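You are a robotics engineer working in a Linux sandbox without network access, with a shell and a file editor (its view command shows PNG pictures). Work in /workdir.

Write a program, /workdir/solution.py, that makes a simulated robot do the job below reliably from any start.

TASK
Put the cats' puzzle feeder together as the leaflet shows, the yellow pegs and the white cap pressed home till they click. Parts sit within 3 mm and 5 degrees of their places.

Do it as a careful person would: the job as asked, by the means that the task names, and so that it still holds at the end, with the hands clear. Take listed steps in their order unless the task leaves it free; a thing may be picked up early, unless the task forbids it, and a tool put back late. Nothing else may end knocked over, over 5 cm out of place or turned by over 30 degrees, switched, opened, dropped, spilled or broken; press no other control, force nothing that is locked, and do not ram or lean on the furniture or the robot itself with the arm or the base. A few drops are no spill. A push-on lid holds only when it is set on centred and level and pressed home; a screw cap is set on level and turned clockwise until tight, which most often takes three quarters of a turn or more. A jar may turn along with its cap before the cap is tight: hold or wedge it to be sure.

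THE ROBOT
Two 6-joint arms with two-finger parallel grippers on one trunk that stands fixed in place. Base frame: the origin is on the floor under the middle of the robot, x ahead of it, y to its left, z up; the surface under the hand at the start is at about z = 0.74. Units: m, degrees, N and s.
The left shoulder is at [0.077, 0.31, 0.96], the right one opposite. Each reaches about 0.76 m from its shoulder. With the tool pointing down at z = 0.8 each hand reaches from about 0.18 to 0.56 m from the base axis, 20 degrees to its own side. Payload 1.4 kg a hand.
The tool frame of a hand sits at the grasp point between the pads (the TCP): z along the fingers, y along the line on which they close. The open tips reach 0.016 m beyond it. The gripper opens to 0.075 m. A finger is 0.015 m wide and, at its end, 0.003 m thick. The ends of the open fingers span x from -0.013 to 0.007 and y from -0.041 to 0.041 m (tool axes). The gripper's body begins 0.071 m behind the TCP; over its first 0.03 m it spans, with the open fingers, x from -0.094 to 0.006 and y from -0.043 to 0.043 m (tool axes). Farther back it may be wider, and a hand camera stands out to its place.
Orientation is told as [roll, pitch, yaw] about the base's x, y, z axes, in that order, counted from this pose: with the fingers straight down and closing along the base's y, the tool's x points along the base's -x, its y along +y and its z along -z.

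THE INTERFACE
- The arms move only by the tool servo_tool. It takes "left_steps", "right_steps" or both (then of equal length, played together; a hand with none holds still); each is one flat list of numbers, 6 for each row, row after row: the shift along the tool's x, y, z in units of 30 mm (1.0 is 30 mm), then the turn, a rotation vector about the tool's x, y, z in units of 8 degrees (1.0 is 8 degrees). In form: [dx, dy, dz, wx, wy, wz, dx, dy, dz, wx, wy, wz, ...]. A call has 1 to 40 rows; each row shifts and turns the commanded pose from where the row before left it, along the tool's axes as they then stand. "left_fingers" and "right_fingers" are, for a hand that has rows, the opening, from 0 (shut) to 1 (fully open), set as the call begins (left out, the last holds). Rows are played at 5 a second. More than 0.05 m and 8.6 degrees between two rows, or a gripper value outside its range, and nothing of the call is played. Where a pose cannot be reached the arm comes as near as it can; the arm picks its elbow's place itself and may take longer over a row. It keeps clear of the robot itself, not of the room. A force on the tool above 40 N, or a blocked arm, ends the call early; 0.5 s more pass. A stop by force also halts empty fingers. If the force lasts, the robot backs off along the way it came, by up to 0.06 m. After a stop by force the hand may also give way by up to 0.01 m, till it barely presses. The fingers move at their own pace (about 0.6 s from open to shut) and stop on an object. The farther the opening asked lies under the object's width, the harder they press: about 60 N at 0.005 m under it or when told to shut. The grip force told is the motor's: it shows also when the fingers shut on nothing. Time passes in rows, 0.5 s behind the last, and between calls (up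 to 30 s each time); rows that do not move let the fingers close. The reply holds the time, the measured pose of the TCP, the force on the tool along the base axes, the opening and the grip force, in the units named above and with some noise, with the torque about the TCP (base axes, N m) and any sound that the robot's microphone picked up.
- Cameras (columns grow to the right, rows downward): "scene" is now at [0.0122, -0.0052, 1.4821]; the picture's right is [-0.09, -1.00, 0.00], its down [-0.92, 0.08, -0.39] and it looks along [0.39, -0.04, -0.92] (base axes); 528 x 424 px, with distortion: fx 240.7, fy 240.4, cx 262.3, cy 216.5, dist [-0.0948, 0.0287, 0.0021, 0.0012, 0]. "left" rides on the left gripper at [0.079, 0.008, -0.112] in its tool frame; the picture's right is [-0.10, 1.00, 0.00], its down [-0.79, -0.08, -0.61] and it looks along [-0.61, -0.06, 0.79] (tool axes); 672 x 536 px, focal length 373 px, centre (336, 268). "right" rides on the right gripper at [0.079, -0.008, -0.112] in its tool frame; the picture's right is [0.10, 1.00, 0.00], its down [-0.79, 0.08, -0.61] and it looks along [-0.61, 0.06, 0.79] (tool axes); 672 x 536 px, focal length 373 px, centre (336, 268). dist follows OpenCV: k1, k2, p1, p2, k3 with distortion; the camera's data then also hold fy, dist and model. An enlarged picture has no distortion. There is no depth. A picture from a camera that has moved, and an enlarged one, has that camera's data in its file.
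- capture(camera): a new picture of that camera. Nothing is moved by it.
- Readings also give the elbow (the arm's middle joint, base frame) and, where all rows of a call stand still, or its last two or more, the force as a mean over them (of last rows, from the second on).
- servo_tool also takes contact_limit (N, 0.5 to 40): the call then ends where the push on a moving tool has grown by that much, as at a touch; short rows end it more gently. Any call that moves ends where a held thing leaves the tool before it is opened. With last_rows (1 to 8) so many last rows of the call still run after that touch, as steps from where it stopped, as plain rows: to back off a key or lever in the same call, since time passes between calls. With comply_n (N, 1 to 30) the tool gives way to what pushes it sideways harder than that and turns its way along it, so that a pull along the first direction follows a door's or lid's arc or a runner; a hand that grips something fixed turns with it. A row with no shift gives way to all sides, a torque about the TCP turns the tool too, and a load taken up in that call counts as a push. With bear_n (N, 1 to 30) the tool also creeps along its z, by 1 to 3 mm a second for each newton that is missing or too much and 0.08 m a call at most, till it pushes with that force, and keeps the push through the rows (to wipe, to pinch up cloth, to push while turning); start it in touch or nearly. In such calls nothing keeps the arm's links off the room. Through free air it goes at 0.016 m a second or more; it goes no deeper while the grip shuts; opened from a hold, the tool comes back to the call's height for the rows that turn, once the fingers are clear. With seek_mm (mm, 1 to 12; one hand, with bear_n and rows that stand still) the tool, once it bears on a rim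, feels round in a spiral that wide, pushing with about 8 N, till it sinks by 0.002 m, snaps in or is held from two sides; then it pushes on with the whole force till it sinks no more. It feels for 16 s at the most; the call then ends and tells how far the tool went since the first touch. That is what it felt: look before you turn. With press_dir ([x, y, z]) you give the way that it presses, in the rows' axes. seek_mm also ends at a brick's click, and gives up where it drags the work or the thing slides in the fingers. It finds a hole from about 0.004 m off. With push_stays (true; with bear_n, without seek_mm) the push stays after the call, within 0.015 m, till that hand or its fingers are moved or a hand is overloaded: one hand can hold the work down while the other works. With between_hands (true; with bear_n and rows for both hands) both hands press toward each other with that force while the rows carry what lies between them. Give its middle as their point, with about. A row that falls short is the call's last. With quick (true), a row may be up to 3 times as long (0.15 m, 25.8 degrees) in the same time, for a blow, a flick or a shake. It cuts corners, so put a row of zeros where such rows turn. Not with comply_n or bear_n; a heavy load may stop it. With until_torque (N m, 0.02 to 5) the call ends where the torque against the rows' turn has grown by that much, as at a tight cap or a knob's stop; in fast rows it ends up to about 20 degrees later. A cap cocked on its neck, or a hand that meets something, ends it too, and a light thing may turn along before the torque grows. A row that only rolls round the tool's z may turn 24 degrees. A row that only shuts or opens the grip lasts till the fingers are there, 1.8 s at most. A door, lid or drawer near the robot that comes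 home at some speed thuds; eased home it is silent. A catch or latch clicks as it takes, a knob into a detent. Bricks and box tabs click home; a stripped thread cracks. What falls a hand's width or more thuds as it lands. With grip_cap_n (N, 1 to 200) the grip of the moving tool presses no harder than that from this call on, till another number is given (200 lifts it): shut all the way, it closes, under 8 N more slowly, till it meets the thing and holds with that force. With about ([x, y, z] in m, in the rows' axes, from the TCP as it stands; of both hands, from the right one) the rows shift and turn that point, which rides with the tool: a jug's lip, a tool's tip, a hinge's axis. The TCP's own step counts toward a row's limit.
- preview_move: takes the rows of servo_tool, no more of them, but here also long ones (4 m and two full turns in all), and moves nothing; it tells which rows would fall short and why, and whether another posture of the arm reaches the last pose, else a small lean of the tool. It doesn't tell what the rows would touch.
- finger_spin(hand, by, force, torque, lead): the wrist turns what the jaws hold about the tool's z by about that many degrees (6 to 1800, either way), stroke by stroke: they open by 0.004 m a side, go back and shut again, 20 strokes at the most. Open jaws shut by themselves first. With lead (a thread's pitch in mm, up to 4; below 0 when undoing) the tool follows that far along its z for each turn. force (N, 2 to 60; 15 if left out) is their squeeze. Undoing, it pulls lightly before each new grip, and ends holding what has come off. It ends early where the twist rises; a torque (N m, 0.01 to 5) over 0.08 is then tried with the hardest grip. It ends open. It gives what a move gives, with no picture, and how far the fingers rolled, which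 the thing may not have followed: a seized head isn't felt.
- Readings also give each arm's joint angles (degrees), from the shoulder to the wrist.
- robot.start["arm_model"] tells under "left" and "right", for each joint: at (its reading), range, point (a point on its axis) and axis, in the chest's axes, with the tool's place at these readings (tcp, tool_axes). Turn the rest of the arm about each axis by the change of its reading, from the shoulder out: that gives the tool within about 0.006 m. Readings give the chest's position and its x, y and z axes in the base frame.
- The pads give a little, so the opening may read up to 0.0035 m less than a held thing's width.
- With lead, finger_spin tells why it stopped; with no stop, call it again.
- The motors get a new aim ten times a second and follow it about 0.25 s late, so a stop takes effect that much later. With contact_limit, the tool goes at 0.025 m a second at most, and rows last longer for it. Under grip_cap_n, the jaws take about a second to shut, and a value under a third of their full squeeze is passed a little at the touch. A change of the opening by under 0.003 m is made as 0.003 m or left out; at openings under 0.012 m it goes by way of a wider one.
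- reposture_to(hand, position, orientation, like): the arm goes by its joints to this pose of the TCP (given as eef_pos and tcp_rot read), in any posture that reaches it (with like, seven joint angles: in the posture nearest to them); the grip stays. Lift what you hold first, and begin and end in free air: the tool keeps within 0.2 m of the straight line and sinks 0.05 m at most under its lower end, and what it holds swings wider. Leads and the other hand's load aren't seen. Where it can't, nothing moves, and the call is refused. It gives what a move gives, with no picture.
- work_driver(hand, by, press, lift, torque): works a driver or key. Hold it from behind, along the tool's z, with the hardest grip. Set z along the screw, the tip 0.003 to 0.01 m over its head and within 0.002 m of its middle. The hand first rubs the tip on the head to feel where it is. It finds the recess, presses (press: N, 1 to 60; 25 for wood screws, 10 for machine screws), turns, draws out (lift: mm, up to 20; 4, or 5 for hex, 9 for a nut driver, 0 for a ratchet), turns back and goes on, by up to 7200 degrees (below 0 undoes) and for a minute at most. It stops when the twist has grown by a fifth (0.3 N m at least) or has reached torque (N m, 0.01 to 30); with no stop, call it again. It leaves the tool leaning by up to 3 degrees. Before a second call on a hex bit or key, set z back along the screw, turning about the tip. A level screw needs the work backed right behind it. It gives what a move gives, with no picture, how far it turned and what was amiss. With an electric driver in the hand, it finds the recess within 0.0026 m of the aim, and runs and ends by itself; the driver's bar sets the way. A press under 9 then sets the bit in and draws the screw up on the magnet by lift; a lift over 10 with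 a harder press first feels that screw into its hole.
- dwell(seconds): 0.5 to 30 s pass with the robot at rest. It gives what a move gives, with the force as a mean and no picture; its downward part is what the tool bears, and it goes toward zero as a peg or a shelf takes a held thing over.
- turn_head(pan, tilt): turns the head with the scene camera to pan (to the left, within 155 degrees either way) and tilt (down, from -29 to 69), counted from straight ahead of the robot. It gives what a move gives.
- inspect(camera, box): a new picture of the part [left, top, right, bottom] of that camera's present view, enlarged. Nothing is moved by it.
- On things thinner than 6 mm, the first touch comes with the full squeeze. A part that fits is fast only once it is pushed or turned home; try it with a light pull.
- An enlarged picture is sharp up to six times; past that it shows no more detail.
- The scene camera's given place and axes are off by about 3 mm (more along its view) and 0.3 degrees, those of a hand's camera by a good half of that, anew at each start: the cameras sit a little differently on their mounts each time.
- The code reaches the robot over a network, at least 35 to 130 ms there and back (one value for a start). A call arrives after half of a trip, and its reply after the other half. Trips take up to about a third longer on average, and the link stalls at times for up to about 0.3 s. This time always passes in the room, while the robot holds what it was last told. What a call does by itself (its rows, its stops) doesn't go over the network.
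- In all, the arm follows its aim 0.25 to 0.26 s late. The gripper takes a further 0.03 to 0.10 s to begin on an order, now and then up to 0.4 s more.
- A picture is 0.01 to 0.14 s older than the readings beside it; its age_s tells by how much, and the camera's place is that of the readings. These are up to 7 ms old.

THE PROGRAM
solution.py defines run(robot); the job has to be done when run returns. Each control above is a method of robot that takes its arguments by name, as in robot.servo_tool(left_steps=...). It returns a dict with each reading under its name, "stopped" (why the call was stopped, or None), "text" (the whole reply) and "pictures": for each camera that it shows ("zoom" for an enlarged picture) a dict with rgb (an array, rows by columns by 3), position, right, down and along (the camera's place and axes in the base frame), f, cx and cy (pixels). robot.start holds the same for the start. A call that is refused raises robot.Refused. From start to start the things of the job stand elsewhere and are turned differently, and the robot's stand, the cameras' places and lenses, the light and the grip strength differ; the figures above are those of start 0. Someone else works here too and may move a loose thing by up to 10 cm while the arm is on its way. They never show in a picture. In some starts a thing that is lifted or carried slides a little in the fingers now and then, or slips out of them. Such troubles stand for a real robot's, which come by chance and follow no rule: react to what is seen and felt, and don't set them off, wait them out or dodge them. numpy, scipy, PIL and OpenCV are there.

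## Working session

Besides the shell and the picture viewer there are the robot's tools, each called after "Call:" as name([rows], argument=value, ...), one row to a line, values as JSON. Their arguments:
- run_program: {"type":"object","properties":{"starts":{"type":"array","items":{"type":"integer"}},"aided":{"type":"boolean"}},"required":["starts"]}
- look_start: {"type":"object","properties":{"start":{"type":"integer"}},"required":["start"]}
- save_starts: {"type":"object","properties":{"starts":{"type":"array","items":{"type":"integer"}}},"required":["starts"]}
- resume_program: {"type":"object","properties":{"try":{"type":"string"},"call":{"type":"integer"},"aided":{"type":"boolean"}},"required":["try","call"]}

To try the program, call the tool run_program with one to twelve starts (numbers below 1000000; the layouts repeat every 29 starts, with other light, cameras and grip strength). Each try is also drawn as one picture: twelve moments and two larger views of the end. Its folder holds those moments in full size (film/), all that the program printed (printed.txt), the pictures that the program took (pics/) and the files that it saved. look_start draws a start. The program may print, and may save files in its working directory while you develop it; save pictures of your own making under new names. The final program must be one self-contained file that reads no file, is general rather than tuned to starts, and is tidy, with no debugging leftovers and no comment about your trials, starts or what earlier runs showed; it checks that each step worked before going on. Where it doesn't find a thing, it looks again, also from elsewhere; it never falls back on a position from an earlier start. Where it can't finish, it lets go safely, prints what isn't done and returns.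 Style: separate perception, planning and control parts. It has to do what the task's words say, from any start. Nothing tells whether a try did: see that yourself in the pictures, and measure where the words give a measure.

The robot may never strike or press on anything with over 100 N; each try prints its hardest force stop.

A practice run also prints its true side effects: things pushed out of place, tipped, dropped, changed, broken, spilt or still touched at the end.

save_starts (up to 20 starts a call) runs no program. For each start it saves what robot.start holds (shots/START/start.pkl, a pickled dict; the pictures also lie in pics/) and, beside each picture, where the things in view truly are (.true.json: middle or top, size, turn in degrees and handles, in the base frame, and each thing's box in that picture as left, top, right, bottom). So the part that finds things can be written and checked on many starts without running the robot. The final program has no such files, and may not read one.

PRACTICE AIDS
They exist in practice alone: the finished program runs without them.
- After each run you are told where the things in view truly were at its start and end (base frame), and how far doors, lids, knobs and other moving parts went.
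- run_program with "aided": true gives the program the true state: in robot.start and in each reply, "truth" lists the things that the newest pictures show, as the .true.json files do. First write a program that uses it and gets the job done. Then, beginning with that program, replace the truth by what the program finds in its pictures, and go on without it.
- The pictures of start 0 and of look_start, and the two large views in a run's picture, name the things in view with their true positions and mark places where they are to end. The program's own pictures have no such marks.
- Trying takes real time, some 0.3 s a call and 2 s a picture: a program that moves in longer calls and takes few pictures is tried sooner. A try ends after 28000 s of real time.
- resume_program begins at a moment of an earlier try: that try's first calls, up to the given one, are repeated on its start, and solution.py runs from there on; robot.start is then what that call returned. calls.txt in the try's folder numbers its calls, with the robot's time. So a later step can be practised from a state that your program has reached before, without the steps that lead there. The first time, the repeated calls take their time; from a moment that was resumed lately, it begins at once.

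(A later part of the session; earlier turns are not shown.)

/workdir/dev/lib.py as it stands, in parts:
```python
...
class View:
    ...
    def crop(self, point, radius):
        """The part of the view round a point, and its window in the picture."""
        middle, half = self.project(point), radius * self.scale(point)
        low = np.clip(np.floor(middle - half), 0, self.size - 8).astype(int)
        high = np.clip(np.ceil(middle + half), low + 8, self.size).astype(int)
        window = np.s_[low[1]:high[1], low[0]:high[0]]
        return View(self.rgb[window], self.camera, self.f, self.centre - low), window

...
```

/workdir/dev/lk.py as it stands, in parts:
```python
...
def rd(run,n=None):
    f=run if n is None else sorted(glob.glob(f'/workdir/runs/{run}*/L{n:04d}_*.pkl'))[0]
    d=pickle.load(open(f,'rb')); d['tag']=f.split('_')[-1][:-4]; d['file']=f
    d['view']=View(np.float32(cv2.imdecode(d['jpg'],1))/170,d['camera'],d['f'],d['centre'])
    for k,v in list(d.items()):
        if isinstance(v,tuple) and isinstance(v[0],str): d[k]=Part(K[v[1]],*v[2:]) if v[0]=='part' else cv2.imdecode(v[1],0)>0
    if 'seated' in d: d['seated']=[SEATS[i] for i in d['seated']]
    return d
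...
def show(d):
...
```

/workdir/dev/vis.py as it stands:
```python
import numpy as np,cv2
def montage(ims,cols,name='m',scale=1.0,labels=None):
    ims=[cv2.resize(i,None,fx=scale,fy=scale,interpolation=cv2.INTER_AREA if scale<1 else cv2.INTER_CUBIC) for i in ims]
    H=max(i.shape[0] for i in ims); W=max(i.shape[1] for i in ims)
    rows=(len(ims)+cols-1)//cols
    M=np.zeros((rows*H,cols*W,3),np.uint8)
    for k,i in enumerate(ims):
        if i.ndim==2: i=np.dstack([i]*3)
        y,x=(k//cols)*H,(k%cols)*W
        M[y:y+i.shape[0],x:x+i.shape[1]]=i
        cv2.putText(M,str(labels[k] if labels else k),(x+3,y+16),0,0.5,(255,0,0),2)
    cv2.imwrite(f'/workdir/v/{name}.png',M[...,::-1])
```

Call:
run_program(starts=[2059,2060,2061,2063,2064,2065,2067,2068,2070,2073,2075,2077])

```text
start 2059: the program ran to its end; ended at 815 s after 692 calls; force stops 0; side effects: none; picture: runs/044_start2059/film.png
truly, at the start (base frame, m): puzzle board middle [0.49, -0.049, 0.773], turned -135.0 degrees; treat cup middle [0.461, 0.209, 0.764], turned -170.0 degrees; cup lid middle [0.286, 0.275, 0.754], turned -71.0 degrees; treat cup middle [0.443, 0.411, 0.758], turned 97.0 degrees; cup lid middle [0.53, 0.317, 0.76], turned -90.0 degrees; treat cup middle [0.561, 0.416, 0.758], turned 158.0 degrees; cup lid middle [0.55, 0.248, 0.76], turned -10.0 degrees; paw tunnel middle [0.61, -0.42, 0.777], turned -90.0 degrees; paddle spinner middle [0.48, -0.457, 0.76], turned -135.0 degrees; puzzle peg middle [0.348, -0.347, 0.747], turned -165.0 degrees; puzzle peg middle [0.662, -0.327, 0.752], turned -74.0 degrees; puzzle peg middle [0.555, -0.393, 0.754], turned 95.0 degrees; puzzle peg middle [0.66, -0.359, 0.753], turned 56.0 degrees; axle cap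 middle [0.363, -0.426, 0.749], turned -146.0 degrees; cup board middle [0.53, 0.275, 0.743], turned -90.0 degrees; spinner board middle [0.53, -0.385, 0.75], turned -90.0 degrees
truly, at the end (base frame, m): puzzle board middle [0.364, -0.037, 0.773], turned -179.0 degrees; treat cup middle [0.366, -0.091, 0.77], turned 136.0 degrees; cup lid middle [0.275, -0.093, 0.795], turned -78.0 degrees; treat cup middle [0.275, -0.093, 0.77], turned -3.0 degrees; cup lid middle [0.366, -0.091, 0.795], turned -152.0 degrees; treat cup middle [0.456, -0.091, 0.77], turned 123.0 degrees; cup lid middle [0.456, -0.09, 0.795], turned -30.0 degrees; paw tunnel middle [0.463, 0.012, 0.784], turned 1.0 degrees; paddle spinner middle [0.265, 0.006, 0.78], turned -44.0 degrees; puzzle peg middle [0.392, -0.015, 0.783], turned -63.0 degrees; puzzle peg middle [0.339, 0.037, 0.783], turned -152.0 degrees; puzzle peg middle [0.39, 0.037, 0.783], turned -50.0 degrees; puzzle peg middle [0.34, -0.016, 0.783], turned 137.0 degrees; axle cap middle [0.265, 0.007, 0.805], turned -36.0 degrees
The feeder is put together.

start 2060: the program ran to its end; ended at 860 s after 722 calls; force stops 0; side effects: none; picture: runs/044_start2060/film.png
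truly, at the start (base frame, m): puzzle board middle [0.45, 0.035, 0.773], turned -47.0 degrees; treat cup middle [0.274, 0.274, 0.758], turned -152.0 degrees; cup lid middle [0.397, 0.378, 0.759], turned -155.0 degrees; treat cup middle [0.517, 0.371, 0.764], turned 96.0 degrees; cup lid middle [0.487, 0.513, 0.754], turned -71.0 degrees; treat cup middle [0.613, 0.335, 0.764], turned -90.0 degrees; cup lid middle [0.59, 0.507, 0.754], turned -155.0 degrees; paw tunnel middle [0.572, -0.199, 0.77], turned -80.0 degrees; paddle spinner middle [0.522, -0.377, 0.76], turned -100.0 degrees; puzzle peg middle [0.369, -0.238, 0.747], turned 3.0 degrees; puzzle peg middle [0.652, -0.28, 0.753], turned -125.0 degrees; puzzle peg middle [0.519, -0.291, 0.753], turned -145.0 degrees; puzzle peg middle [0.61, -0.285, 0.753], turned -93.0 degrees; axle cap middle [0.372, -0.313, 0.749], turned 29.0 degrees; spinner board middle [0.541, -0.299, 0.75], turned -87.0 degrees; cup board middle [0.53, 0.375, 0.743], turned -90.0 degrees
truly, at the end (base frame, m): puzzle board middle [0.437, 0.039, 0.773], turned -37.0 degrees; treat cup middle [0.398, 0.137, 0.77], turned -173.0 degrees; cup lid middle [0.399, 0.138, 0.795], turned 156.0 degrees; treat cup middle [0.47, 0.083, 0.77], turned 50.0 degrees; cup lid middle [0.469, 0.084, 0.795], turned -124.0 degrees; treat cup middle [0.543, 0.028, 0.77], turned -113.0 degrees; cup lid middle [0.543, 0.029, 0.795], turned -179.0 degrees; paw tunnel middle [0.329, 0.062, 0.784], turned -37.0 degrees; paddle spinner middle [0.487, -0.058, 0.78], turned -82.0 degrees; puzzle peg middle [0.443, 0.007, 0.783], turned 68.0 degrees; puzzle peg middle [0.37, -0.003, 0.783], turned -150.0 degrees; puzzle peg middle [0.411, -0.034, 0.783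], turned -73.0 degrees; puzzle peg middle [0.402, 0.038, 0.783], turned 8.0 degrees; axle cap middle [0.487, -0.057, 0.805], turned 62.0 degrees
Setback: the left hand doesn't see the board where it was
Setback: the left hand doesn't see the board where it was
The feeder is put together.

start 2061: the program ran to its end; ended at 881 s after 738 calls; force stops 0; side effects: none; picture: runs/044_start2061/film.png
truly, at the start (base frame, m): puzzle board middle [0.551, 0.035, 0.773], turned 73.0 degrees; treat cup middle [0.331, 0.28, 0.758], turned -66.0 degrees; cup lid middle [0.426, 0.378, 0.76], turned 105.0 degrees; treat cup middle [0.53, 0.335, 0.764], turned -90.0 degrees; cup lid middle [0.589, 0.405, 0.76], turned -78.0 degrees; treat cup middle [0.458, 0.509, 0.758], turned 139.0 degrees; cup lid middle [0.632, 0.522, 0.754], turned -5.0 degrees; paw tunnel middle [0.593, -0.275, 0.777], turned -7.0 degrees; paddle spinner middle [0.509, -0.365, 0.76], turned 0.0 degrees; puzzle peg middle [0.369, -0.261, 0.747], turned 127.0 degrees; puzzle peg middle [0.487, -0.259, 0.753], turned 105.0 degrees; puzzle peg middle [0.508, -0.205, 0.753], turned -91.0 degrees; puzzle peg middle [0.498, -0.295, 0.753], turned -26.0 degrees; axle cap middle [0.349, -0.331, 0.749], turned -70.0 degrees; spinner board middle [0.53, -0.285, 0.75], turned -90.0 degrees; cup board middle [0.53, 0.375, 0.743], turned -90.0 degrees
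truly, at the end (base frame, m): puzzle board middle [0.369, 0.015, 0.773], turned 117.0 degrees; treat cup middle [0.278, 0.07, 0.77], turned -125.0 degrees; cup lid middle [0.363, -0.091, 0.795], turned 41.0 degrees; treat cup middle [0.32, -0.009, 0.77], turned -147.0 degrees; cup lid middle [0.319, -0.009, 0.795], turned -173.0 degrees; treat cup middle [0.363, -0.09, 0.77], turned 61.0 degrees; cup lid middle [0.277, 0.071, 0.795], turned -139.0 degrees; paw tunnel middle [0.458, -0.051, 0.784], turned -63.0 degrees; paddle spinner middle [0.364, 0.123, 0.78], turned 73.0 degrees; puzzle peg middle [0.448, 0.025, 0.783], turned -180.0 degrees; puzzle peg middle [0.377, 0.047, 0.783], turned -145.0 degrees; puzzle peg middle [0.424, 0.071, 0.783], turned -130.0 degrees; puzzle peg middle [0.402, 0.001, 0.783], turned -70.0 degrees; axle cap middle [0.365, 0.124, 0.805], turned -138.0 degrees
Setback: the left hand doesn't see the board where it was
Setback: the left arm was stopped: stopped in row 4 (left hand): the held thing left the tool; the commanded pose is now the measured one
The feeder is put together.

start 2063: the program ran to its end; ended at 875 s after 740 calls; force stops 0; side effects: none; picture: runs/044_start2063/film.png
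truly, at the start (base frame, m): puzzle board middle [0.508, 0.083, 0.773], turned -52.0 degrees; treat cup middle [0.247, 0.261, 0.758], turned 166.0 degrees; cup lid middle [0.4, 0.384, 0.76], turned -166.0 degrees; treat cup middle [0.532, 0.345, 0.764], turned -53.0 degrees; cup lid middle [0.532, 0.465, 0.758], turned -35.0 degrees; cup lid middle [0.634, 0.44, 0.76], turned 141.0 degrees; paw tunnel middle [0.564, -0.151, 0.768], turned 176.0 degrees; paddle spinner middle [0.515, -0.32, 0.76], turned -45.0 degrees; puzzle peg middle [0.348, -0.232, 0.748], turned 155.0 degrees; puzzle peg middle [0.689, -0.31, 0.747], turned -177.0 degrees; puzzle peg middle [0.424, -0.434, 0.748], turned -96.0 degrees; puzzle peg middle [0.66, -0.256, 0.752], turned 46.0 degrees; axle cap middle [0.306, -0.323, 0.749], turned -24.0 degrees; cup board middle [0.53, 0.375, 0.743], turned -90.0 degrees; spinner board middle [0.53, -0.285, 0.75], turned -90.0 degrees
truly, at the end (base frame, m): puzzle board middle [0.432, 0.074, 0.773], turned -29.0 degrees; treat cup middle [0.38, 0.166, 0.77], turned 132.0 degrees; cup lid middle [0.458, 0.122, 0.795], turned 139.0 degrees; treat cup middle [0.539, 0.077, 0.77], turned -81.0 degrees; cup lid middle [0.538, 0.078, 0.795], turned -125.0 degrees; treat cup middle [0.458, 0.122, 0.77], turned -92.0 degrees; cup lid middle [0.379, 0.167, 0.795], turned 137.0 degrees; paw tunnel middle [0.321, 0.08, 0.784], turned 151.0 degrees; paddle spinner middle [0.495, -0.015, 0.78], turned 16.0 degrees; puzzle peg middle [0.442, 0.043, 0.783], turned -84.0 degrees; puzzle peg middle [0.397, 0.068, 0.783], turned 51.0 degrees; puzzle peg middle [0.417, -0.003, 0.783], turned 123.0 degrees; puzzle peg middle [0.371, 0.023, 0.783], turned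 -144.0 degrees; axle cap middle [0.495, -0.014, 0.805], turned 118.0 degrees
Setback: the peg has moved
The feeder is put together.

start 2064: the program ran to its end; ended at 951 s after 764 calls; force stops 1, the hardest at 40 N; side effects: none; picture: runs/044_start2064/film.png
truly, at the start (base frame, m): puzzle board middle [0.536, 0.019, 0.773], turned -99.0 degrees; treat cup middle [0.32, 0.299, 0.758], turned 16.0 degrees; cup lid middle [0.329, 0.385, 0.754], turned -2.0 degrees; treat cup middle [0.525, 0.517, 0.758], turned 157.0 degrees; cup lid middle [0.531, 0.376, 0.76], turned 165.0 degrees; treat cup middle [0.613, 0.335, 0.764], turned -90.0 degrees; cup lid middle [0.624, 0.508, 0.754], turned -123.0 degrees; paw tunnel middle [0.648, -0.384, 0.767], turned -174.0 degrees; paddle spinner middle [0.515, -0.32, 0.76], turned -45.0 degrees; puzzle peg middle [0.382, -0.211, 0.749], turned -87.0 degrees; puzzle peg middle [0.585, -0.209, 0.753], turned -86.0 degrees; puzzle peg middle [0.526, -0.16, 0.748], turned -75.0 degrees; puzzle peg middle [0.394, -0.354, 0.751], turned -128.0 degrees; axle cap middle [0.292, -0.307, 0.749], turned -160.0 degrees; spinner board middle [0.53, -0.285, 0.75], turned -90.0 degrees; cup board middle [0.53, 0.375, 0.743], turned -90.0 degrees
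truly, at the end (base frame, m): puzzle board middle [0.357, -0.006, 0.773], turned -179.0 degrees; treat cup middle [0.359, -0.061, 0.77], turned -42.0 degrees; cup lid middle [0.358, -0.061, 0.795], turned -77.0 degrees; treat cup middle [0.268, -0.063, 0.77], turned 56.0 degrees; cup lid middle [0.45, -0.059, 0.795], turned 137.0 degrees; treat cup middle [0.449, -0.059, 0.77], turned -99.0 degrees; cup lid middle [0.269, -0.064, 0.795], turned 70.0 degrees; paw tunnel middle [0.456, 0.044, 0.784], turned 1.0 degrees; paddle spinner middle [0.258, 0.039, 0.78], turned 46.0 degrees; puzzle peg middle [0.384, 0.069, 0.783], turned -155.0 degrees; puzzle peg middle [0.332, 0.068, 0.783], turned -41.0 degrees; puzzle peg middle [0.385, 0.017, 0.783], turned 104.0 degrees; puzzle peg middle [0.333, 0.016, 0.783], turned -34.0 degrees; axle cap middle [0.258, 0.039, 0.805], turned -50.0 degrees
The feeder is put together.

start 2065: the program ran to its end; ended at 830 s after 690 calls; force stops 0; side effects: none; picture: runs/044_start2065/film.png
truly, at the start (base frame, m): puzzle board middle [0.517, 0.111, 0.773], turned 165.0 degrees; treat cup middle [0.276, 0.286, 0.758], turned -146.0 degrees; cup lid middle [0.33, 0.476, 0.754], turned 58.0 degrees; treat cup middle [0.48, 0.357, 0.764], turned 67.0 degrees; cup lid middle [0.485, 0.45, 0.76], turned 138.0 degrees; treat cup middle [0.551, 0.338, 0.764], turned -98.0 degrees; cup lid middle [0.565, 0.462, 0.76], turned -84.0 degrees; paw tunnel middle [0.61, -0.32, 0.777], turned -90.0 degrees; paddle spinner middle [0.526, -0.34, 0.76], turned -171.0 degrees; puzzle peg middle [0.422, -0.197, 0.753], turned 37.0 degrees; puzzle peg middle [0.516, -0.206, 0.753], turned -86.0 degrees; puzzle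 peg middle [0.527, -0.27, 0.753], turned -126.0 degrees; puzzle peg middle [0.641, -0.404, 0.747], turned -81.0 degrees; axle cap middle [0.435, -0.32, 0.755], turned 0.0 degrees; cup board middle [0.474, 0.389, 0.743], turned -98.0 degrees; spinner board middle [0.53, -0.285, 0.75], turned -90.0 degrees
truly, at the end (base frame, m): puzzle board middle [0.322, 0.018, 0.773], turned 95.0 degrees; treat cup middle [0.259, 0.102, 0.77], turned -139.0 degrees; cup lid middle [0.274, -0.076, 0.795], turned -39.0 degrees; treat cup middle [0.266, 0.014, 0.77], turned -6.0 degrees; cup lid middle [0.266, 0.015, 0.795], turned 75.0 degrees; treat cup middle [0.274, -0.076, 0.77], turned -171.0 degrees; cup lid middle [0.257, 0.102, 0.795], turned 109.0 degrees; paw tunnel middle [0.377, -0.078, 0.784], turned -85.0 degrees; paddle spinner middle [0.359, 0.119, 0.78], turned -130.0 degrees; puzzle peg middle [0.393, 0.048, 0.783], turned -50.0 degrees; puzzle peg middle [0.341, 0.044, 0.783], turned -30.0 degrees; puzzle peg middle [0.398, -0.004, 0.783], turned 151.0 degrees; puzzle peg middle [0.346, -0.008, 0.783], turned 39.0 degrees; axle cap middle [0.359, 0.119, 0.805], turned 112.0 degrees; cup board middle [0.474, 0.389, 0.743], turned -98.0 degrees
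The feeder is put together.

start 2067: the program ran to its end; ended at 833 s after 707 calls; force stops 0; side effects: none; picture: runs/044_start2067/film.png
truly, at the start (base frame, m): puzzle board middle [0.448, -0.028, 0.773], turned -64.0 degrees; treat cup middle [0.455, 0.322, 0.764], turned -72.0 degrees; cup lid middle [0.329, 0.362, 0.754], turned -18.0 degrees; treat cup middle [0.471, 0.472, 0.758], turned 55.0 degrees; cup lid middle [0.54, 0.336, 0.76], turned -75.0 degrees; treat cup middle [0.618, 0.328, 0.764], turned 154.0 degrees; cup lid middle [0.626, 0.42, 0.758], turned 166.0 degrees; paw tunnel middle [0.61, -0.37, 0.777], turned -90.0 degrees; paddle spinner middle [0.518, -0.382, 0.76], turned 20.0 degrees; puzzle peg middle [0.446, -0.332, 0.753], turned 126.0 degrees; puzzle peg middle [0.625, -0.204, 0.748], turned -102.0 degrees; puzzle peg middle [0.575, -0.314, 0.753], turned -110.0 degrees; puzzle peg middle [0.581, -0.223, 0.748], turned -116.0 degrees; axle cap middle [0.435, -0.37, 0.755], turned 0.0 degrees; spinner board middle [0.53, -0.335, 0.75], turned -90.0 degrees; cup board middle [0.53, 0.325, 0.743], turned -90.0 degrees
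truly, at the end (base frame, m): puzzle board middle [0.427, 0.025, 0.773], turned -45.0 degrees; treat cup middle [0.468, 0.064, 0.77], turned -106.0 degrees; cup lid middle [0.467, 0.064, 0.795], turned -53.0 degrees; treat cup middle [0.404, 0.129, 0.77], turned 15.0 degrees; cup lid middle [0.531, 0.001, 0.795], turned -105.0 degrees; treat cup middle [0.531, 0.0, 0.77], turned 125.0 degrees; cup lid middle [0.403, 0.129, 0.795], turned -174.0 degrees; paw tunnel middle [0.323, 0.062, 0.784], turned -45.0 degrees; paddle spinner middle [0.518, -0.382, 0.76], turned 20.0 degrees; puzzle peg middle [0.429, -0.007, 0.783], turned 162.0 degrees; puzzle peg middle [0.392, 0.03, 0.783], turned 13.0 degrees; puzzle peg middle [0.577, -0.312, 0.754], turned 33.0 degrees; puzzle peg middle [0.392, -0.044, 0.783], turned -165.0 degrees; axle cap middle [0.435, -0.37, 0.755], turned 0.0 degrees
Setback: the peg slipped out
Setback: no peg can be reached
Setback: the right fingers shut to 0.0000 m instead of 0.0155 m
Setback: no peg can be reached
Setback: no peg can be reached
Setback: no peg can be reached
Setback: no peg can be reached
Setback: no peg can be reached
Setback: no peg can be reached
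Setback: no peg can be reached
Setback: the fingers have landed on something beside the peg
Setback: no peg can be reached
Not seated: 1 x peg, 1 x spinner, 1 x cap

start 2068: the program ran to its end; ended at 840 s after 710 calls; force stops 0; side effects: none; picture: runs/044_start2068/film.png
truly, at the start (base frame, m): puzzle board middle [0.435, -0.048, 0.773], turned 99.0 degrees; treat cup middle [0.432, 0.226, 0.764], turned -87.0 degrees; cup lid middle [0.441, 0.391, 0.754], turned -82.0 degrees; treat cup middle [0.529, 0.409, 0.758], turned -98.0 degrees; cup lid middle [0.507, 0.254, 0.76], turned -135.0 degrees; treat cup middle [0.598, 0.234, 0.764], turned -87.0 degrees; cup lid middle [0.594, 0.316, 0.76], turned -87.0 degrees; paw tunnel middle [0.702, -0.389, 0.768], turned 99.0 degrees; paddle spinner middle [0.521, -0.468, 0.76], turned 169.0 degrees; puzzle peg middle [0.39, -0.334, 0.747], turned 179.0 degrees; puzzle peg middle [0.678, -0.454, 0.749], turned -83.0 degrees; puzzle peg middle [0.554, -0.39, 0.753], turned -36.0 degrees; puzzle peg middle [0.664, -0.326, 0.752], turned 61.0 degrees; axle cap middle [0.435, -0.42, 0.755], turned 0.0 degrees; spinner board middle [0.53, -0.385, 0.75], turned -90.0 degrees; cup board middle [0.513, 0.27, 0.743], turned -87.0 degrees
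truly, at the end (base frame, m): puzzle board middle [0.36, -0.037, 0.773], turned 106.0 degrees; treat cup middle [0.308, -0.052, 0.77], turned -129.0 degrees; cup lid middle [0.309, -0.053, 0.795], turned -151.0 degrees; treat cup middle [0.283, 0.035, 0.77], turned -178.0 degrees; cup lid middle [0.334, -0.138, 0.795], turned -174.0 degrees; treat cup middle [0.333, -0.138, 0.77], turned -121.0 degrees; cup lid middle [0.282, 0.035, 0.795], turned -154.0 degrees; paw tunnel middle [0.433, -0.12, 0.784], turned 106.0 degrees; paddle spinner middle [0.378, 0.071, 0.78], turned -119.0 degrees; puzzle peg middle [0.389, -0.057, 0.783], turned -179.0 degrees; puzzle peg middle [0.425, 0.007, 0.783], turned -22.0 degrees; puzzle peg middle [0.439, -0.043, 0.783], turned 10.0 degrees; puzzle peg middle [0.374, -0.008, 0.783], turned -5.0 degrees; axle cap middle [0.377, 0.07, 0.805], turned 66.0 degrees
Setback: the right hand doesn't see the peg where it was
The feeder is put together.

start 2070: the program ran to its end; ended at 973 s after 816 calls; force stops 0; side effects: none; picture: runs/044_start2070/film.png
truly, at the start (base frame, m): puzzle board middle [0.599, -0.142, 0.773], turned -70.0 degrees; treat cup middle [0.468, 0.132, 0.762], turned -161.0 degrees; cup lid middle [0.466, 0.255, 0.76], turned -124.0 degrees; treat cup middle [0.58, 0.185, 0.764], turned -90.0 degrees; cup lid middle [0.58, 0.267, 0.76], turned -90.0 degrees; treat cup middle [0.663, 0.185, 0.764], turned -90.0 degrees; cup lid middle [0.676, 0.318, 0.758], turned -47.0 degrees; paw tunnel middle [0.697, -0.53, 0.767], turned -146.0 degrees; paddle spinner middle [0.565, -0.47, 0.76], turned -45.0 degrees; puzzle peg middle [0.41, -0.389, 0.747], turned 166.0 degrees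; puzzle peg middle [0.466, -0.531, 0.752], turned -158.0 degrees; puzzle peg middle [0.577, -0.357, 0.753], turned -96.0 degrees; puzzle peg middle [0.528, -0.322, 0.748], turned 110.0 degrees; axle cap middle [0.485, -0.47, 0.755], turned 0.0 degrees; cup board middle [0.58, 0.225, 0.743], turned -90.0 degrees
truly, at the end (base frame, m): puzzle board middle [0.339, -0.046, 0.773], turned -92.0 degrees; treat cup middle [0.394, -0.048, 0.77], turned -162.0 degrees; cup lid middle [0.39, -0.14, 0.795], turned -178.0 degrees; treat cup middle [0.39, -0.139, 0.77], turned -153.0 degrees; cup lid middle [0.393, -0.047, 0.795], turned -130.0 degrees; treat cup middle [0.397, 0.042, 0.77], turned -161.0 degrees; cup lid middle [0.396, 0.043, 0.795], turned -144.0 degrees; paw tunnel middle [0.296, 0.055, 0.784], turned -92.0 degrees; paddle spinner middle [0.289, -0.142, 0.78], turned 43.0 degrees; puzzle peg middle [0.318, -0.017, 0.783], turned -68.0 degrees; puzzle peg middle [0.264, -0.067, 0.783], turned -47.0 degrees; puzzle peg middle [0.266, -0.015, 0.783], turned 131.0 degrees; puzzle peg middle [0.316, -0.069, 0.783], turned 112.0 degrees; axle cap middle [0.289, -0.142, 0.805], turned 64.0 degrees
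The feeder is put together.

start 2073: the program ran to its end; ended at 989 s after 737 calls; force stops 1, the hardest at 40 N; side effects: none; picture: runs/044_start2073/film.png
truly, at the start (base frame, m): puzzle board middle [0.499, 0.04, 0.773], turned -24.0 degrees; treat cup middle [0.267, 0.262, 0.758], turned 126.0 degrees; cup lid middle [0.387, 0.492, 0.754], turned 3.0 degrees; cup lid middle [0.453, 0.423, 0.76], turned -179.0 degrees; treat cup middle [0.625, 0.344, 0.764], turned 72.0 degrees; cup lid middle [0.51, 0.515, 0.754], turned -55.0 degrees; paw tunnel middle [0.61, -0.325, 0.777], turned -90.0 degrees; paddle spinner middle [0.509, -0.368, 0.76], turned -125.0 degrees; puzzle peg middle [0.413, -0.253, 0.753], turned -3.0 degrees; puzzle peg middle [0.515, -0.208, 0.753], turned 96.0 degrees; puzzle peg middle [0.422, -0.341, 0.753], turned 67.0 degrees; puzzle peg middle [0.613, -0.276, 0.754], turned -113.0 degrees; axle cap middle [0.368, -0.328, 0.749], turned 68.0 degrees; cup board middle [0.536, 0.361, 0.743], turned -86.0 degrees; spinner board middle [0.53, -0.289, 0.75], turned -90.0 degrees
truly, at the end (base frame, m): puzzle board middle [0.41, 0.032, 0.773], turned -19.0 degrees; treat cup middle [0.427, 0.085, 0.77], turned 173.0 degrees; cup lid middle [0.343, 0.113, 0.795], turned -58.0 degrees; treat cup middle [0.512, 0.054, 0.77], turned 93.0 degrees; cup lid middle [0.512, 0.055, 0.795], turned 142.0 degrees; treat cup middle [0.344, 0.112, 0.77], turned -28.0 degrees; cup lid middle [0.426, 0.085, 0.795], turned -115.0 degrees; paw tunnel middle [0.299, 0.019, 0.784], turned -19.0 degrees; paddle spinner middle [0.487, -0.044, 0.78], turned -154.0 degrees; puzzle peg middle [0.359, -0.029, 0.783],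 turned -54.0 degrees; puzzle peg middle [0.425, 0.003, 0.783], turned -170.0 degrees; puzzle peg middle [0.408, -0.046, 0.783], turned -54.0 degrees; puzzle peg middle [0.376, 0.02, 0.783], turned -139.0 degrees; axle cap middle [0.487, -0.044, 0.805], turned 51.0 degrees
Setback: the left arm was stopped: stopped in row 16 (left hand): the held thing left the tool; the commanded pose is now the measured one
Setback: the lid has moved
Setback: the fingers have landed on something beside the peg
The feeder is put together.

start 2075: the program ran to its end; ended at 789 s after 696 calls; force stops 1, the hardest at 40 N; side effects: none; picture: runs/044_start2075/film.png
truly, at the start (base frame, m): puzzle board middle [0.468, 0.069, 0.773], turned 10.0 degrees; treat cup middle [0.354, 0.287, 0.758], turned -146.0 degrees; cup lid middle [0.303, 0.427, 0.754], turned -167.0 degrees; treat cup middle [0.485, 0.398, 0.764], turned 8.0 degrees; cup lid middle [0.46, 0.514, 0.754], turned 105.0 degrees; treat cup middle [0.613, 0.335, 0.764], turned -90.0 degrees; cup lid middle [0.587, 0.414, 0.76], turned 36.0 degrees; paw tunnel middle [0.657, -0.194, 0.77], turned -4.0 degrees; paddle spinner middle [0.508, -0.349, 0.76], turned -120.0 degrees; puzzle peg middle [0.342, -0.235, 0.747], turned 104.0 degrees; puzzle peg middle [0.604, -0.171, 0.747], turned -120.0 degrees; puzzle peg middle [0.652, -0.366, 0.753], turned 93.0 degrees; puzzle peg middle [0.495, -0.175, 0.748], turned -94.0 degrees; axle cap middle [0.323, -0.312, 0.749], turned 167.0 degrees; cup board middle [0.53, 0.375, 0.743], turned -90.0 degrees; spinner board middle [0.53, -0.285, 0.75], turned -90.0 degrees
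truly, at the end (base frame, m): puzzle board middle [0.405, 0.041, 0.773], turned -4.0 degrees; treat cup middle [0.41, 0.096, 0.77], turned -172.0 degrees; cup lid middle [0.409, 0.097, 0.795], turned 110.0 degrees; treat cup middle [0.5, 0.089, 0.77], turned -35.0 degrees; cup lid middle [0.5, 0.089, 0.795], turned 49.0 degrees; treat cup middle [0.319, 0.103, 0.77], turned -137.0 degrees; cup lid middle [0.318, 0.103, 0.795], turned -26.0 degrees; paw tunnel middle [0.301, 0.0, 0.784], turned -4.0 degrees; paddle spinner middle [0.5, -0.012, 0.78], turned -139.0 degrees; puzzle peg middle [0.424, -0.035, 0.783], turned -87.0 degrees; puzzle peg middle [0.372, -0.031, 0.783], turned 71.0 degrees; puzzle peg middle [0.375, 0.021, 0.783], turned -148.0 degrees; puzzle peg middle [0.427, 0.017, 0.783], turned 117.0 degrees; axle cap middle [0.5, -0.012, 0.805], turned -160.0 degrees
The feeder is put together.

start 2077: the program ran to its end; ended at 840 s after 692 calls; force stops 0; side effects: none; picture: runs/044_start2077/film.png
truly, at the start (base frame, m): puzzle board middle [0.444, 0.036, 0.773], turned 85.0 degrees; treat cup middle [0.36, 0.284, 0.758], turned -11.0 degrees; cup lid middle [0.411, 0.378, 0.76], turned 145.0 degrees; treat cup middle [0.508, 0.295, 0.764], turned -110.0 degrees; cup lid middle [0.511, 0.466, 0.754], turned -71.0 degrees; treat cup middle [0.616, 0.295, 0.764], turned -89.0 degrees; cup lid middle [0.596, 0.369, 0.76], turned 171.0 degrees; paw tunnel middle [0.712, -0.445, 0.768], turned 67.0 degrees; paddle spinner middle [0.521, -0.401, 0.76], turned 31.0 degrees; puzzle peg middle [0.371, -0.317, 0.747], turned 136.0 degrees; puzzle peg middle [0.525, -0.241, 0.747], turned 98.0 degrees; puzzle peg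 middle [0.578, -0.242, 0.747], turned 102.0 degrees; puzzle peg middle [0.605, -0.265, 0.753], turned 94.0 degrees; axle cap middle [0.445, -0.378, 0.755], turned 0.0 degrees; cup board middle [0.532, 0.333, 0.743], turned -89.0 degrees; spinner board middle [0.541, -0.343, 0.75], turned -90.0 degrees
truly, at the end (base frame, m): puzzle board middle [0.352, 0.016, 0.773], turned 112.0 degrees; treat cup middle [0.302, -0.005, 0.77], turned -61.0 degrees; cup lid middle [0.301, -0.005, 0.795], turned 77.0 degrees; treat cup middle [0.337, -0.089, 0.77], turned -170.0 degrees; cup lid middle [0.337, -0.088, 0.795], turned -153.0 degrees; treat cup middle [0.267, 0.078, 0.77], turned 176.0 degrees; cup lid middle [0.267, 0.077, 0.795], turned 77.0 degrees; paw tunnel middle [0.435, -0.057, 0.784], turned 113.0 degrees; paddle spinner middle [0.357, 0.124, 0.78], turned 67.0 degrees; puzzle peg middle [0.431, 0.018, 0.783], turned -133.0 degrees; puzzle peg middle [0.383, -0.001, 0.783], turned -115.0 degrees; puzzle peg middle [0.411, 0.067, 0.783], turned -104.0 degrees; puzzle peg middle [0.363, 0.047, 0.783], turned -163.0 degrees; axle cap middle [0.357, 0.124, 0.805], turned 138.0 degrees
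The feeder is put together.
```

```bash
cd /workdir && awk '$1>=490' runs/044_start2067/log.txt | grep -v "    go \|ff \|eased\|after" | cut -c1-190 | tail -75; ls runs/044_start2067 | grep -E "^L0[5-7]" | tail -32 | tr '\n' ' '
```

```text
525   held peg [-0.1 -0.2 1.8 | -0.0 -1.8 0.1] score 0.91
526   board [-0.5 -0.7 -0.5 | -0.0 0.0 -0.2] share 0.79
528   held peg [-0.3 0.0 0.6 | -0.1 0.5 0.3] score 0.86
529   board [0.6 -0.1 0.2 | 0.0 -0.0 0.0] share 0.73
532   press 4 3 False z 78.17
533   held peg [0.1 -0.0 0.4 | 0.2 1.4 0.2] score 0.87
534   board [-0.0 0.5 -0.4 | 0.1 -0.0 0.1] share 0.73
534 landed peg foot-entry [0.6 -0.3 -5.0] miss [-2.1 1.9 0.0] tilt 1.67
535     ! ['heard: snap'] None
537   let go z 69.40
547 SURVEY real 991 cpu 114 sim 613 [427.0 25.5] -45.49 seated 10 loose 3 trays 4
547 PICK peg [561.7 -307.9 768.6] t 6.75 merit -0.01 right r0.50 tilt14 spin18 lean3 m20 el61 (0, 0, 17, 0, 9, 0, 10, 20, 0) w15+14 scoop0
549   part peg [5.2 -10.3 -10.2] turn 92.78 score 0.87
549 SETBACK no peg can be reached
550   let go z 101.73
560 SURVEY real 1026 cpu 121 sim 631 [427.0 25.5] -45.49 seated 10 loose 3 trays 4
560 PICK peg [561.6 -307.8 768.7] t 6.75 merit -0.01 right r0.50 tilt14 spin17 lean2 m20 el61 (0, 0, 17, 0, 9, 0, 10, 20, 0) w15+14 scoop0
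562   part peg [5.3 -8.8 -9.8] turn 92.58 score 0.87
562 PICK peg [561.6 -307.8 749.7] t 96.64 merit -5.63 right r0.50 tilt3 spin-52 lean-3 m11 el45 (0, 0, 6, 0, 9, 0, 13, 100, 0) w16+7 scoop-4
564   part peg [8.8 -7.5 2.8] turn 5.62 score 0.96
566   check peg [0.2 -0.0 -0.8] turn 0.05 score 0.92
569   reached r [4.2 2.0 5.1 | 0.6 -1.8 -0.1] along -4.89
570 SETBACK the right fingers shut to 0.0000 m instead of 0.0155 m
571   let go z 30.30
582 SURVEY real 1078 cpu 128 sim 661 [427.0 25.5] -45.49 seated 10 loose 3 trays 4
582 PICK peg [564.3 -306.4 768.8] t 5.90 merit -0.03 right r0.50 tilt15 spin29 lean5 m21 el65 (0, 0, 17, 0, 9, 0, 10, 20, 0) w15+14 scoop0
584   part peg [5.0 -8.6 -11.2] turn 95.93 score 0.88
584 SETBACK no peg can be reached
585   let go z 103.65
595 SURVEY real 1104 cpu 134 sim 680 [427.0 25.7] -45.49 seated 10 loose 3 trays 4
595 PICK peg [563.8 -306.2 768.9] t 6.41 merit -0.02 right r0.50 tilt15 spin18 lean1 m21 el63 (0, 0, 17, 0, 9, 0, 10, 20, 0) w15+14 scoop0
597   part peg [4.7 -9.7 -10.5] turn 93.96 score 0.88
597 SETBACK no peg can be reached
598   let go z 104.33
608 SURVEY real 1128 cpu 140 sim 697 [427.0 25.6] -45.49 seated 10 loose 3 trays 4
608 PICK peg [563.8 -306.3 768.9] t 6.35 merit -0.02 right r0.50 tilt15 spin18 lean1 m21 el64 (0, 0, 17, 0, 9, 0, 10, 20, 0) w15+14 scoop0
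610   part peg [4.8 -7.8 -10.1] turn 94.09 score 0.87
610 SETBACK no peg can be reached
611   let go z 100.50
621 SURVEY real 1157 cpu 146 sim 716 [427.0 25.6] -45.49 seated 10 loose 3 trays 4
621 PICK peg [564.3 -306.5 768.8] t 5.90 merit -0.03 right r0.50 tilt16 spin17 lean1 m23 el67 (0, 0, 17, 0, 9, 0, 10, 20, 0) w15+14 scoop0
623   part peg [3.9 -9.2 -10.8] turn 95.31 score 0.87
623 SETBACK no peg can be reached
624   let go z 101.33
634 SURVEY real 1181 cpu 152 sim 734 [427.0 25.6] -45.49 seated 10 loose 3 trays 4
634 PICK peg [563.7 -306.2 769.0] t 6.40 merit -0.02 right r0.50 tilt15 spin16 lean1 m21 el63 (0, 0, 17, 0, 9, 0, 10, 20, 0) w15+14 scoop0
636   part peg [4.5 -7.9 -11.2] turn 93.24 score 0.88
636 SETBACK no peg can be reached
637   let go z 100.89
647 SURVEY real 1207 cpu 158 sim 752 [427.0 25.6] -45.49 seated 10 loose 3 trays 4
647 PICK peg [563.8 -306.2 769.0] t 6.24 merit -0.02 right r0.50 tilt15 spin19 lean2 m21 el64 (0, 0, 17, 0, 9, 0, 10, 20, 0) w15+14 scoop0
649   part peg [4.8 -9.9 -10.9] turn 94.11 score 0.87
649 SETBACK no peg can be reached
650   let go z 101.92
660 SURVEY real 1232 cpu 164 sim 769 [427.0 25.7] -45.49 seated 10 loose 3 trays 4
660 PICK peg [563.8 -306.2 768.9] t 6.37 merit -0.02 right r0.50 tilt15 spin18 lean1 m21 el63 (0, 0, 17, 0, 9, 0, 10, 20, 0) w15+14 scoop0
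662   part peg [4.7 -9.5 -10.7] turn 93.99 score 0.87
662 SETBACK no peg can be reached
663   let go z 101.24
673 SURVEY real 1257 cpu 169 sim 787 [427.0 25.6] -45.49 seated 10 loose 3 trays 4
673 PICK peg [564.2 -306.4 768.9] t 5.91 merit -0.03 right r0.50 tilt15 spin28 lean4 m21 el64 (0, 0, 17, 0, 9, 0, 10, 20, 0) w15+14 scoop0
675   part peg [5.0 -9.5 -10.5] turn 95.93 score 0.86
675 PICK peg [564.2 -306.4 750.1] t 97.11 merit -5.83 right r0.51 tilt8 spin-1 lean-0 m10 el42 (0, 0, 6, 0, 9, 0, 13, 105, 0) w16+2 scoop-3
677   part peg [6.7 -8.5 2.6] turn 5.15 score 0.98
679   check peg [0.5 0.6 -0.5] turn 1.33 score 0.95
682   reached r [0.2 0.9 7.3 | 0.3 -0.4 -0.2] along -7.32
682 SETBACK the fingers have landed on something beside the peg
683   let go z 34.43
694 SURVEY real 1294 cpu 176 sim 815 [427.0 25.6] -45.49 seated 10 loose 3 trays 4
694 PICK peg [564.0 -306.2 768.8] t 6.62 merit -0.09 right r0.50 tilt15 spin15 lean1 m21 el63 (0, 0, 17, 0, 9, 0, 10, 20, 0) w15+14 scoop0
696   part peg [4.5 -9.2 -10.1] turn 93.71 score 0.88
696 SETBACK no peg can be reached
697   let go z 106.29
707 SURVEY real 1319 cpu 182 sim 833 [427.0 25.6] -45.48 seated 10 loose 3 trays 4
707 END real 1319 cpu 182 sim 833
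L0526_board.pkl L0528_held.pkl L0529_board.pkl L0533_held.pkl L0534_board.pkl L0547_survey.pkl L0549_part.pkl L0560_survey.pkl L0562_part.pkl L0564_part.pkl L0566_check.pkl L0582_survey.pkl L0584_part.pkl L0595_survey.pkl L0597_part.pkl L0608_survey.pkl L0610_part.pkl L0621_survey.pkl L0623_part.pkl L0634_survey.pkl L0636_part.pkl L0647_survey.pkl L0649_part.pkl L0660_survey.pkl L0662_part.pkl L0673_survey.pkl L0675_part.pkl L0677_part.pkl L0679_check.pkl L0694_survey.pkl L0696_part.pkl L0707_survey.pkl 
```

```bash
cd /workdir/dev && python3 - <<'E'
from lk import *
ims=[]
for n in (547,):
    d=rd('044_start2067',n); v=d['view']; near,_=v.crop(np.array([.56,-.32,.75]),.13)
    ims.append(cv2.resize(np.uint8(np.clip(near.rgb*255,0,255)),(520,520)))
for n in (549,564,566,677,679):
    ims.append(cv2.resize(show(rd('044_start2067',n)),(650,520)))
montage(ims,3,scale=.75,labels=['547','549','564','566','677','679'])
E
```

```text
(no output)
```

View /workdir/v/m.png

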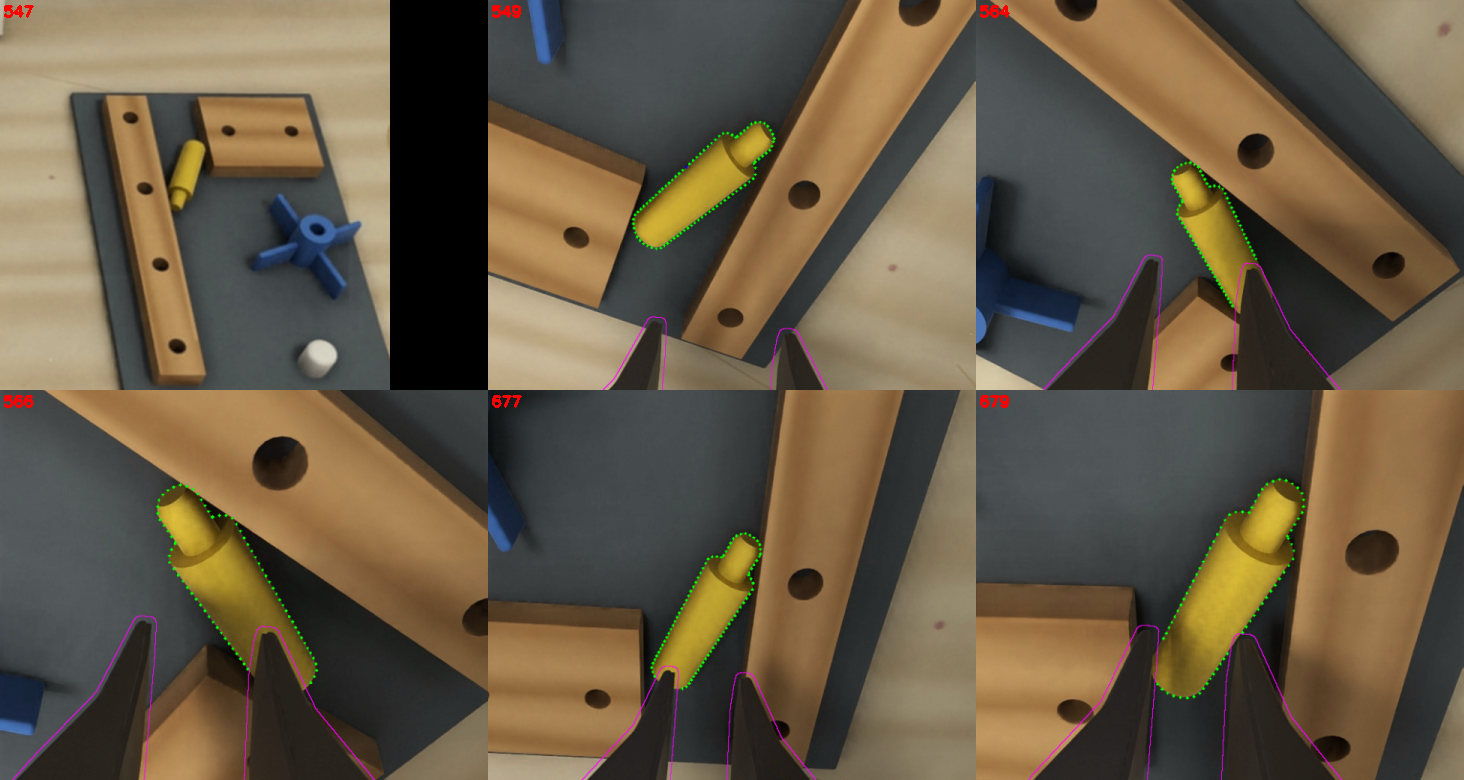

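```bash
cd /workdir && grep -h -E "PICK peg" runs/04[0-4]_start*/log.txt | awk '{ if ($8+0<60 || $8+0>120) print }' | cut -c1-60 | awk '{print $4,$5,$6,$8}' | sort | uniq | head -40; echo; echo "re-orientations by the hand:"; for f in runs/04[0-4]_start*/log.txt; do awk -v f=${f:5:13} '/PICK/{p=$3" "$4" "$5" "$6" t"$8; n=NR} /  part /{ if (NR<=n+2 && $8+0>14 && $10+0>0.5) print f, p, "|", $4,$5,$6,"turn",$8,"s",$10}' $f; done | grep -v 2067 | cut -c1-130
```

```text
[196.6 2.5 769.4] 12.12
[196.8 2.5 768.8] 13.73
[196.8 2.5 769.3] 13.16
[196.9 2.4 768.8] 13.19
[498.2 -284.8 777.0] 0.40
[504.7 -345.9 777.1] 0.45
[507.3 -350.2 777.5] 5.00
[509.3 -289.1 787.0] 1.33
[561.5 -307.8 768.8] 6.81
[561.6 -307.7 768.9] 6.73
[561.6 -307.8 768.7] 6.75
[561.7 -307.9 768.6] 6.75
[563.7 -306.2 769.0] 6.40
[563.8 -306.2 768.9] 6.37
[563.8 -306.2 768.9] 6.41
[563.8 -306.2 769.0] 6.24
[563.8 -306.3 768.9] 6.35
[564.0 -306.2 768.8] 6.62
[564.2 -306.4 768.9] 5.91
[564.3 -306.4 768.8] 5.90
[564.3 -306.5 768.8] 5.90
[566.6 -308.8 768.8] 5.95
[566.6 -308.9 768.7] 6.21
[566.6 -308.9 768.7] 6.54
[566.7 -308.8 768.7] 6.36
[599.5 -274.6 768.6] 9.52
[600.6 -391.2 777.1] 0.92
[606.5 -391.4 777.5] 6.25
[617.7 -399.0 786.9] 2.58
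[621.0 -285.5 777.0] 1.40
[630.7 -266.1 769.0] 2.03
[630.7 -266.1 769.0] 2.04
[634.8 -348.8 776.9] 0.62
[641.1 -353.9 777.3] 7.10

re-orientations by the hand:
040_start23/l peg [419.2 -360.1 754.5] t102.71 | [-0.2 -1.4 -2.9] turn 14.96 s 0.99
041_start2004 peg [509.3 -289.1 770.3] t73.72 | [-3.0 10.0 2.4] turn 75.05 s 0.73
041_start2004 peg [196.8 2.5 768.8] t13.73 | [0.9 -4.7 -14.2] turn 78.08 s 0.83
041_start2004 peg [196.8 2.5 769.3] t13.16 | [1.3 -5.2 -13.9] turn 77.06 s 0.79
041_start2009 peg [566.7 -308.8 768.7] t6.36 | [4.1 -12.0 -8.8] turn 92.81 s 0.86
041_start2009 peg [566.6 -308.9 768.7] t6.54 | [3.7 -11.5 -9.2] turn 92.84 s 0.85
041_start2009 peg [566.6 -308.9 768.7] t6.21 | [4.3 -12.0 -9.8] turn 93.01 s 0.85
041_start2009 peg [566.6 -308.8 768.8] t5.95 | [4.4 -11.5 -9.4] turn 92.95 s 0.86
041_start2015 peg [599.5 -274.6 768.6] t9.52 | [11.4 -9.8 -12.4] turn 91.20 s 0.85
041_start2015 peg [425.8 -345.0 754.2] t89.40 | [-5.4 1.7 1.3] turn 175.62 s 0.94
042_start2016 peg [617.7 -399.0 767.4] t84.52 | [-3.7 6.7 8.4] turn 23.82 s 0.85
042_start2016 peg [617.7 -399.0 772.8] t107.75 | [-11.0 8.8 0.3] turn 105.20 s 0.85
042_start2016 peg [617.5 -398.9 767.7] t84.39 | [-4.0 6.8 7.8] turn 23.82 s 0.86
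042_start2017 cap [321.4 -313.3 748.7] t91.26 | [1.7 1.3 -5.0] turn 67.22 s 0.51
042_start2017 cap [321.4 -313.3 748.7] t89.46 | [-2.0 -1.5 0.2] turn 83.92 s 0.73
042_start2018 peg [632.2 -292.2 767.5] t84.26 | [-3.9 6.0 8.1] turn 23.59 s 0.78
042_start2018 peg [632.2 -292.2 767.6] t84.58 | [-1.0 4.8 7.8] turn 24.06 s 0.80
042_start2018 peg [632.2 -292.2 773.3] t108.37 | [2.5 7.9 4.9] turn 20.90 s 0.74
042_start2021 peg [630.7 -266.1 769.0] t2.04 | [9.6 -8.0 -8.4] turn 93.64 s 0.84
042_start2021 peg [630.7 -266.1 769.0] t2.03 | [8.7 -6.9 -7.6] turn 94.09 s 0.81
044_start2059 cup [443.3 408.6 757.9] t0.21 | [-4.9 33.5 -2.7] turn 89.72 s 0.54
044_start2065 peg [421.0 -197.5 754.5] t85.00 | [0.4 3.3 -4.5] turn 19.38 s 0.96
044_start2073 cap [369.9 -330.0 749.1] t86.80 | [-1.5 4.5 -2.9] turn 84.91 s 0.65
```

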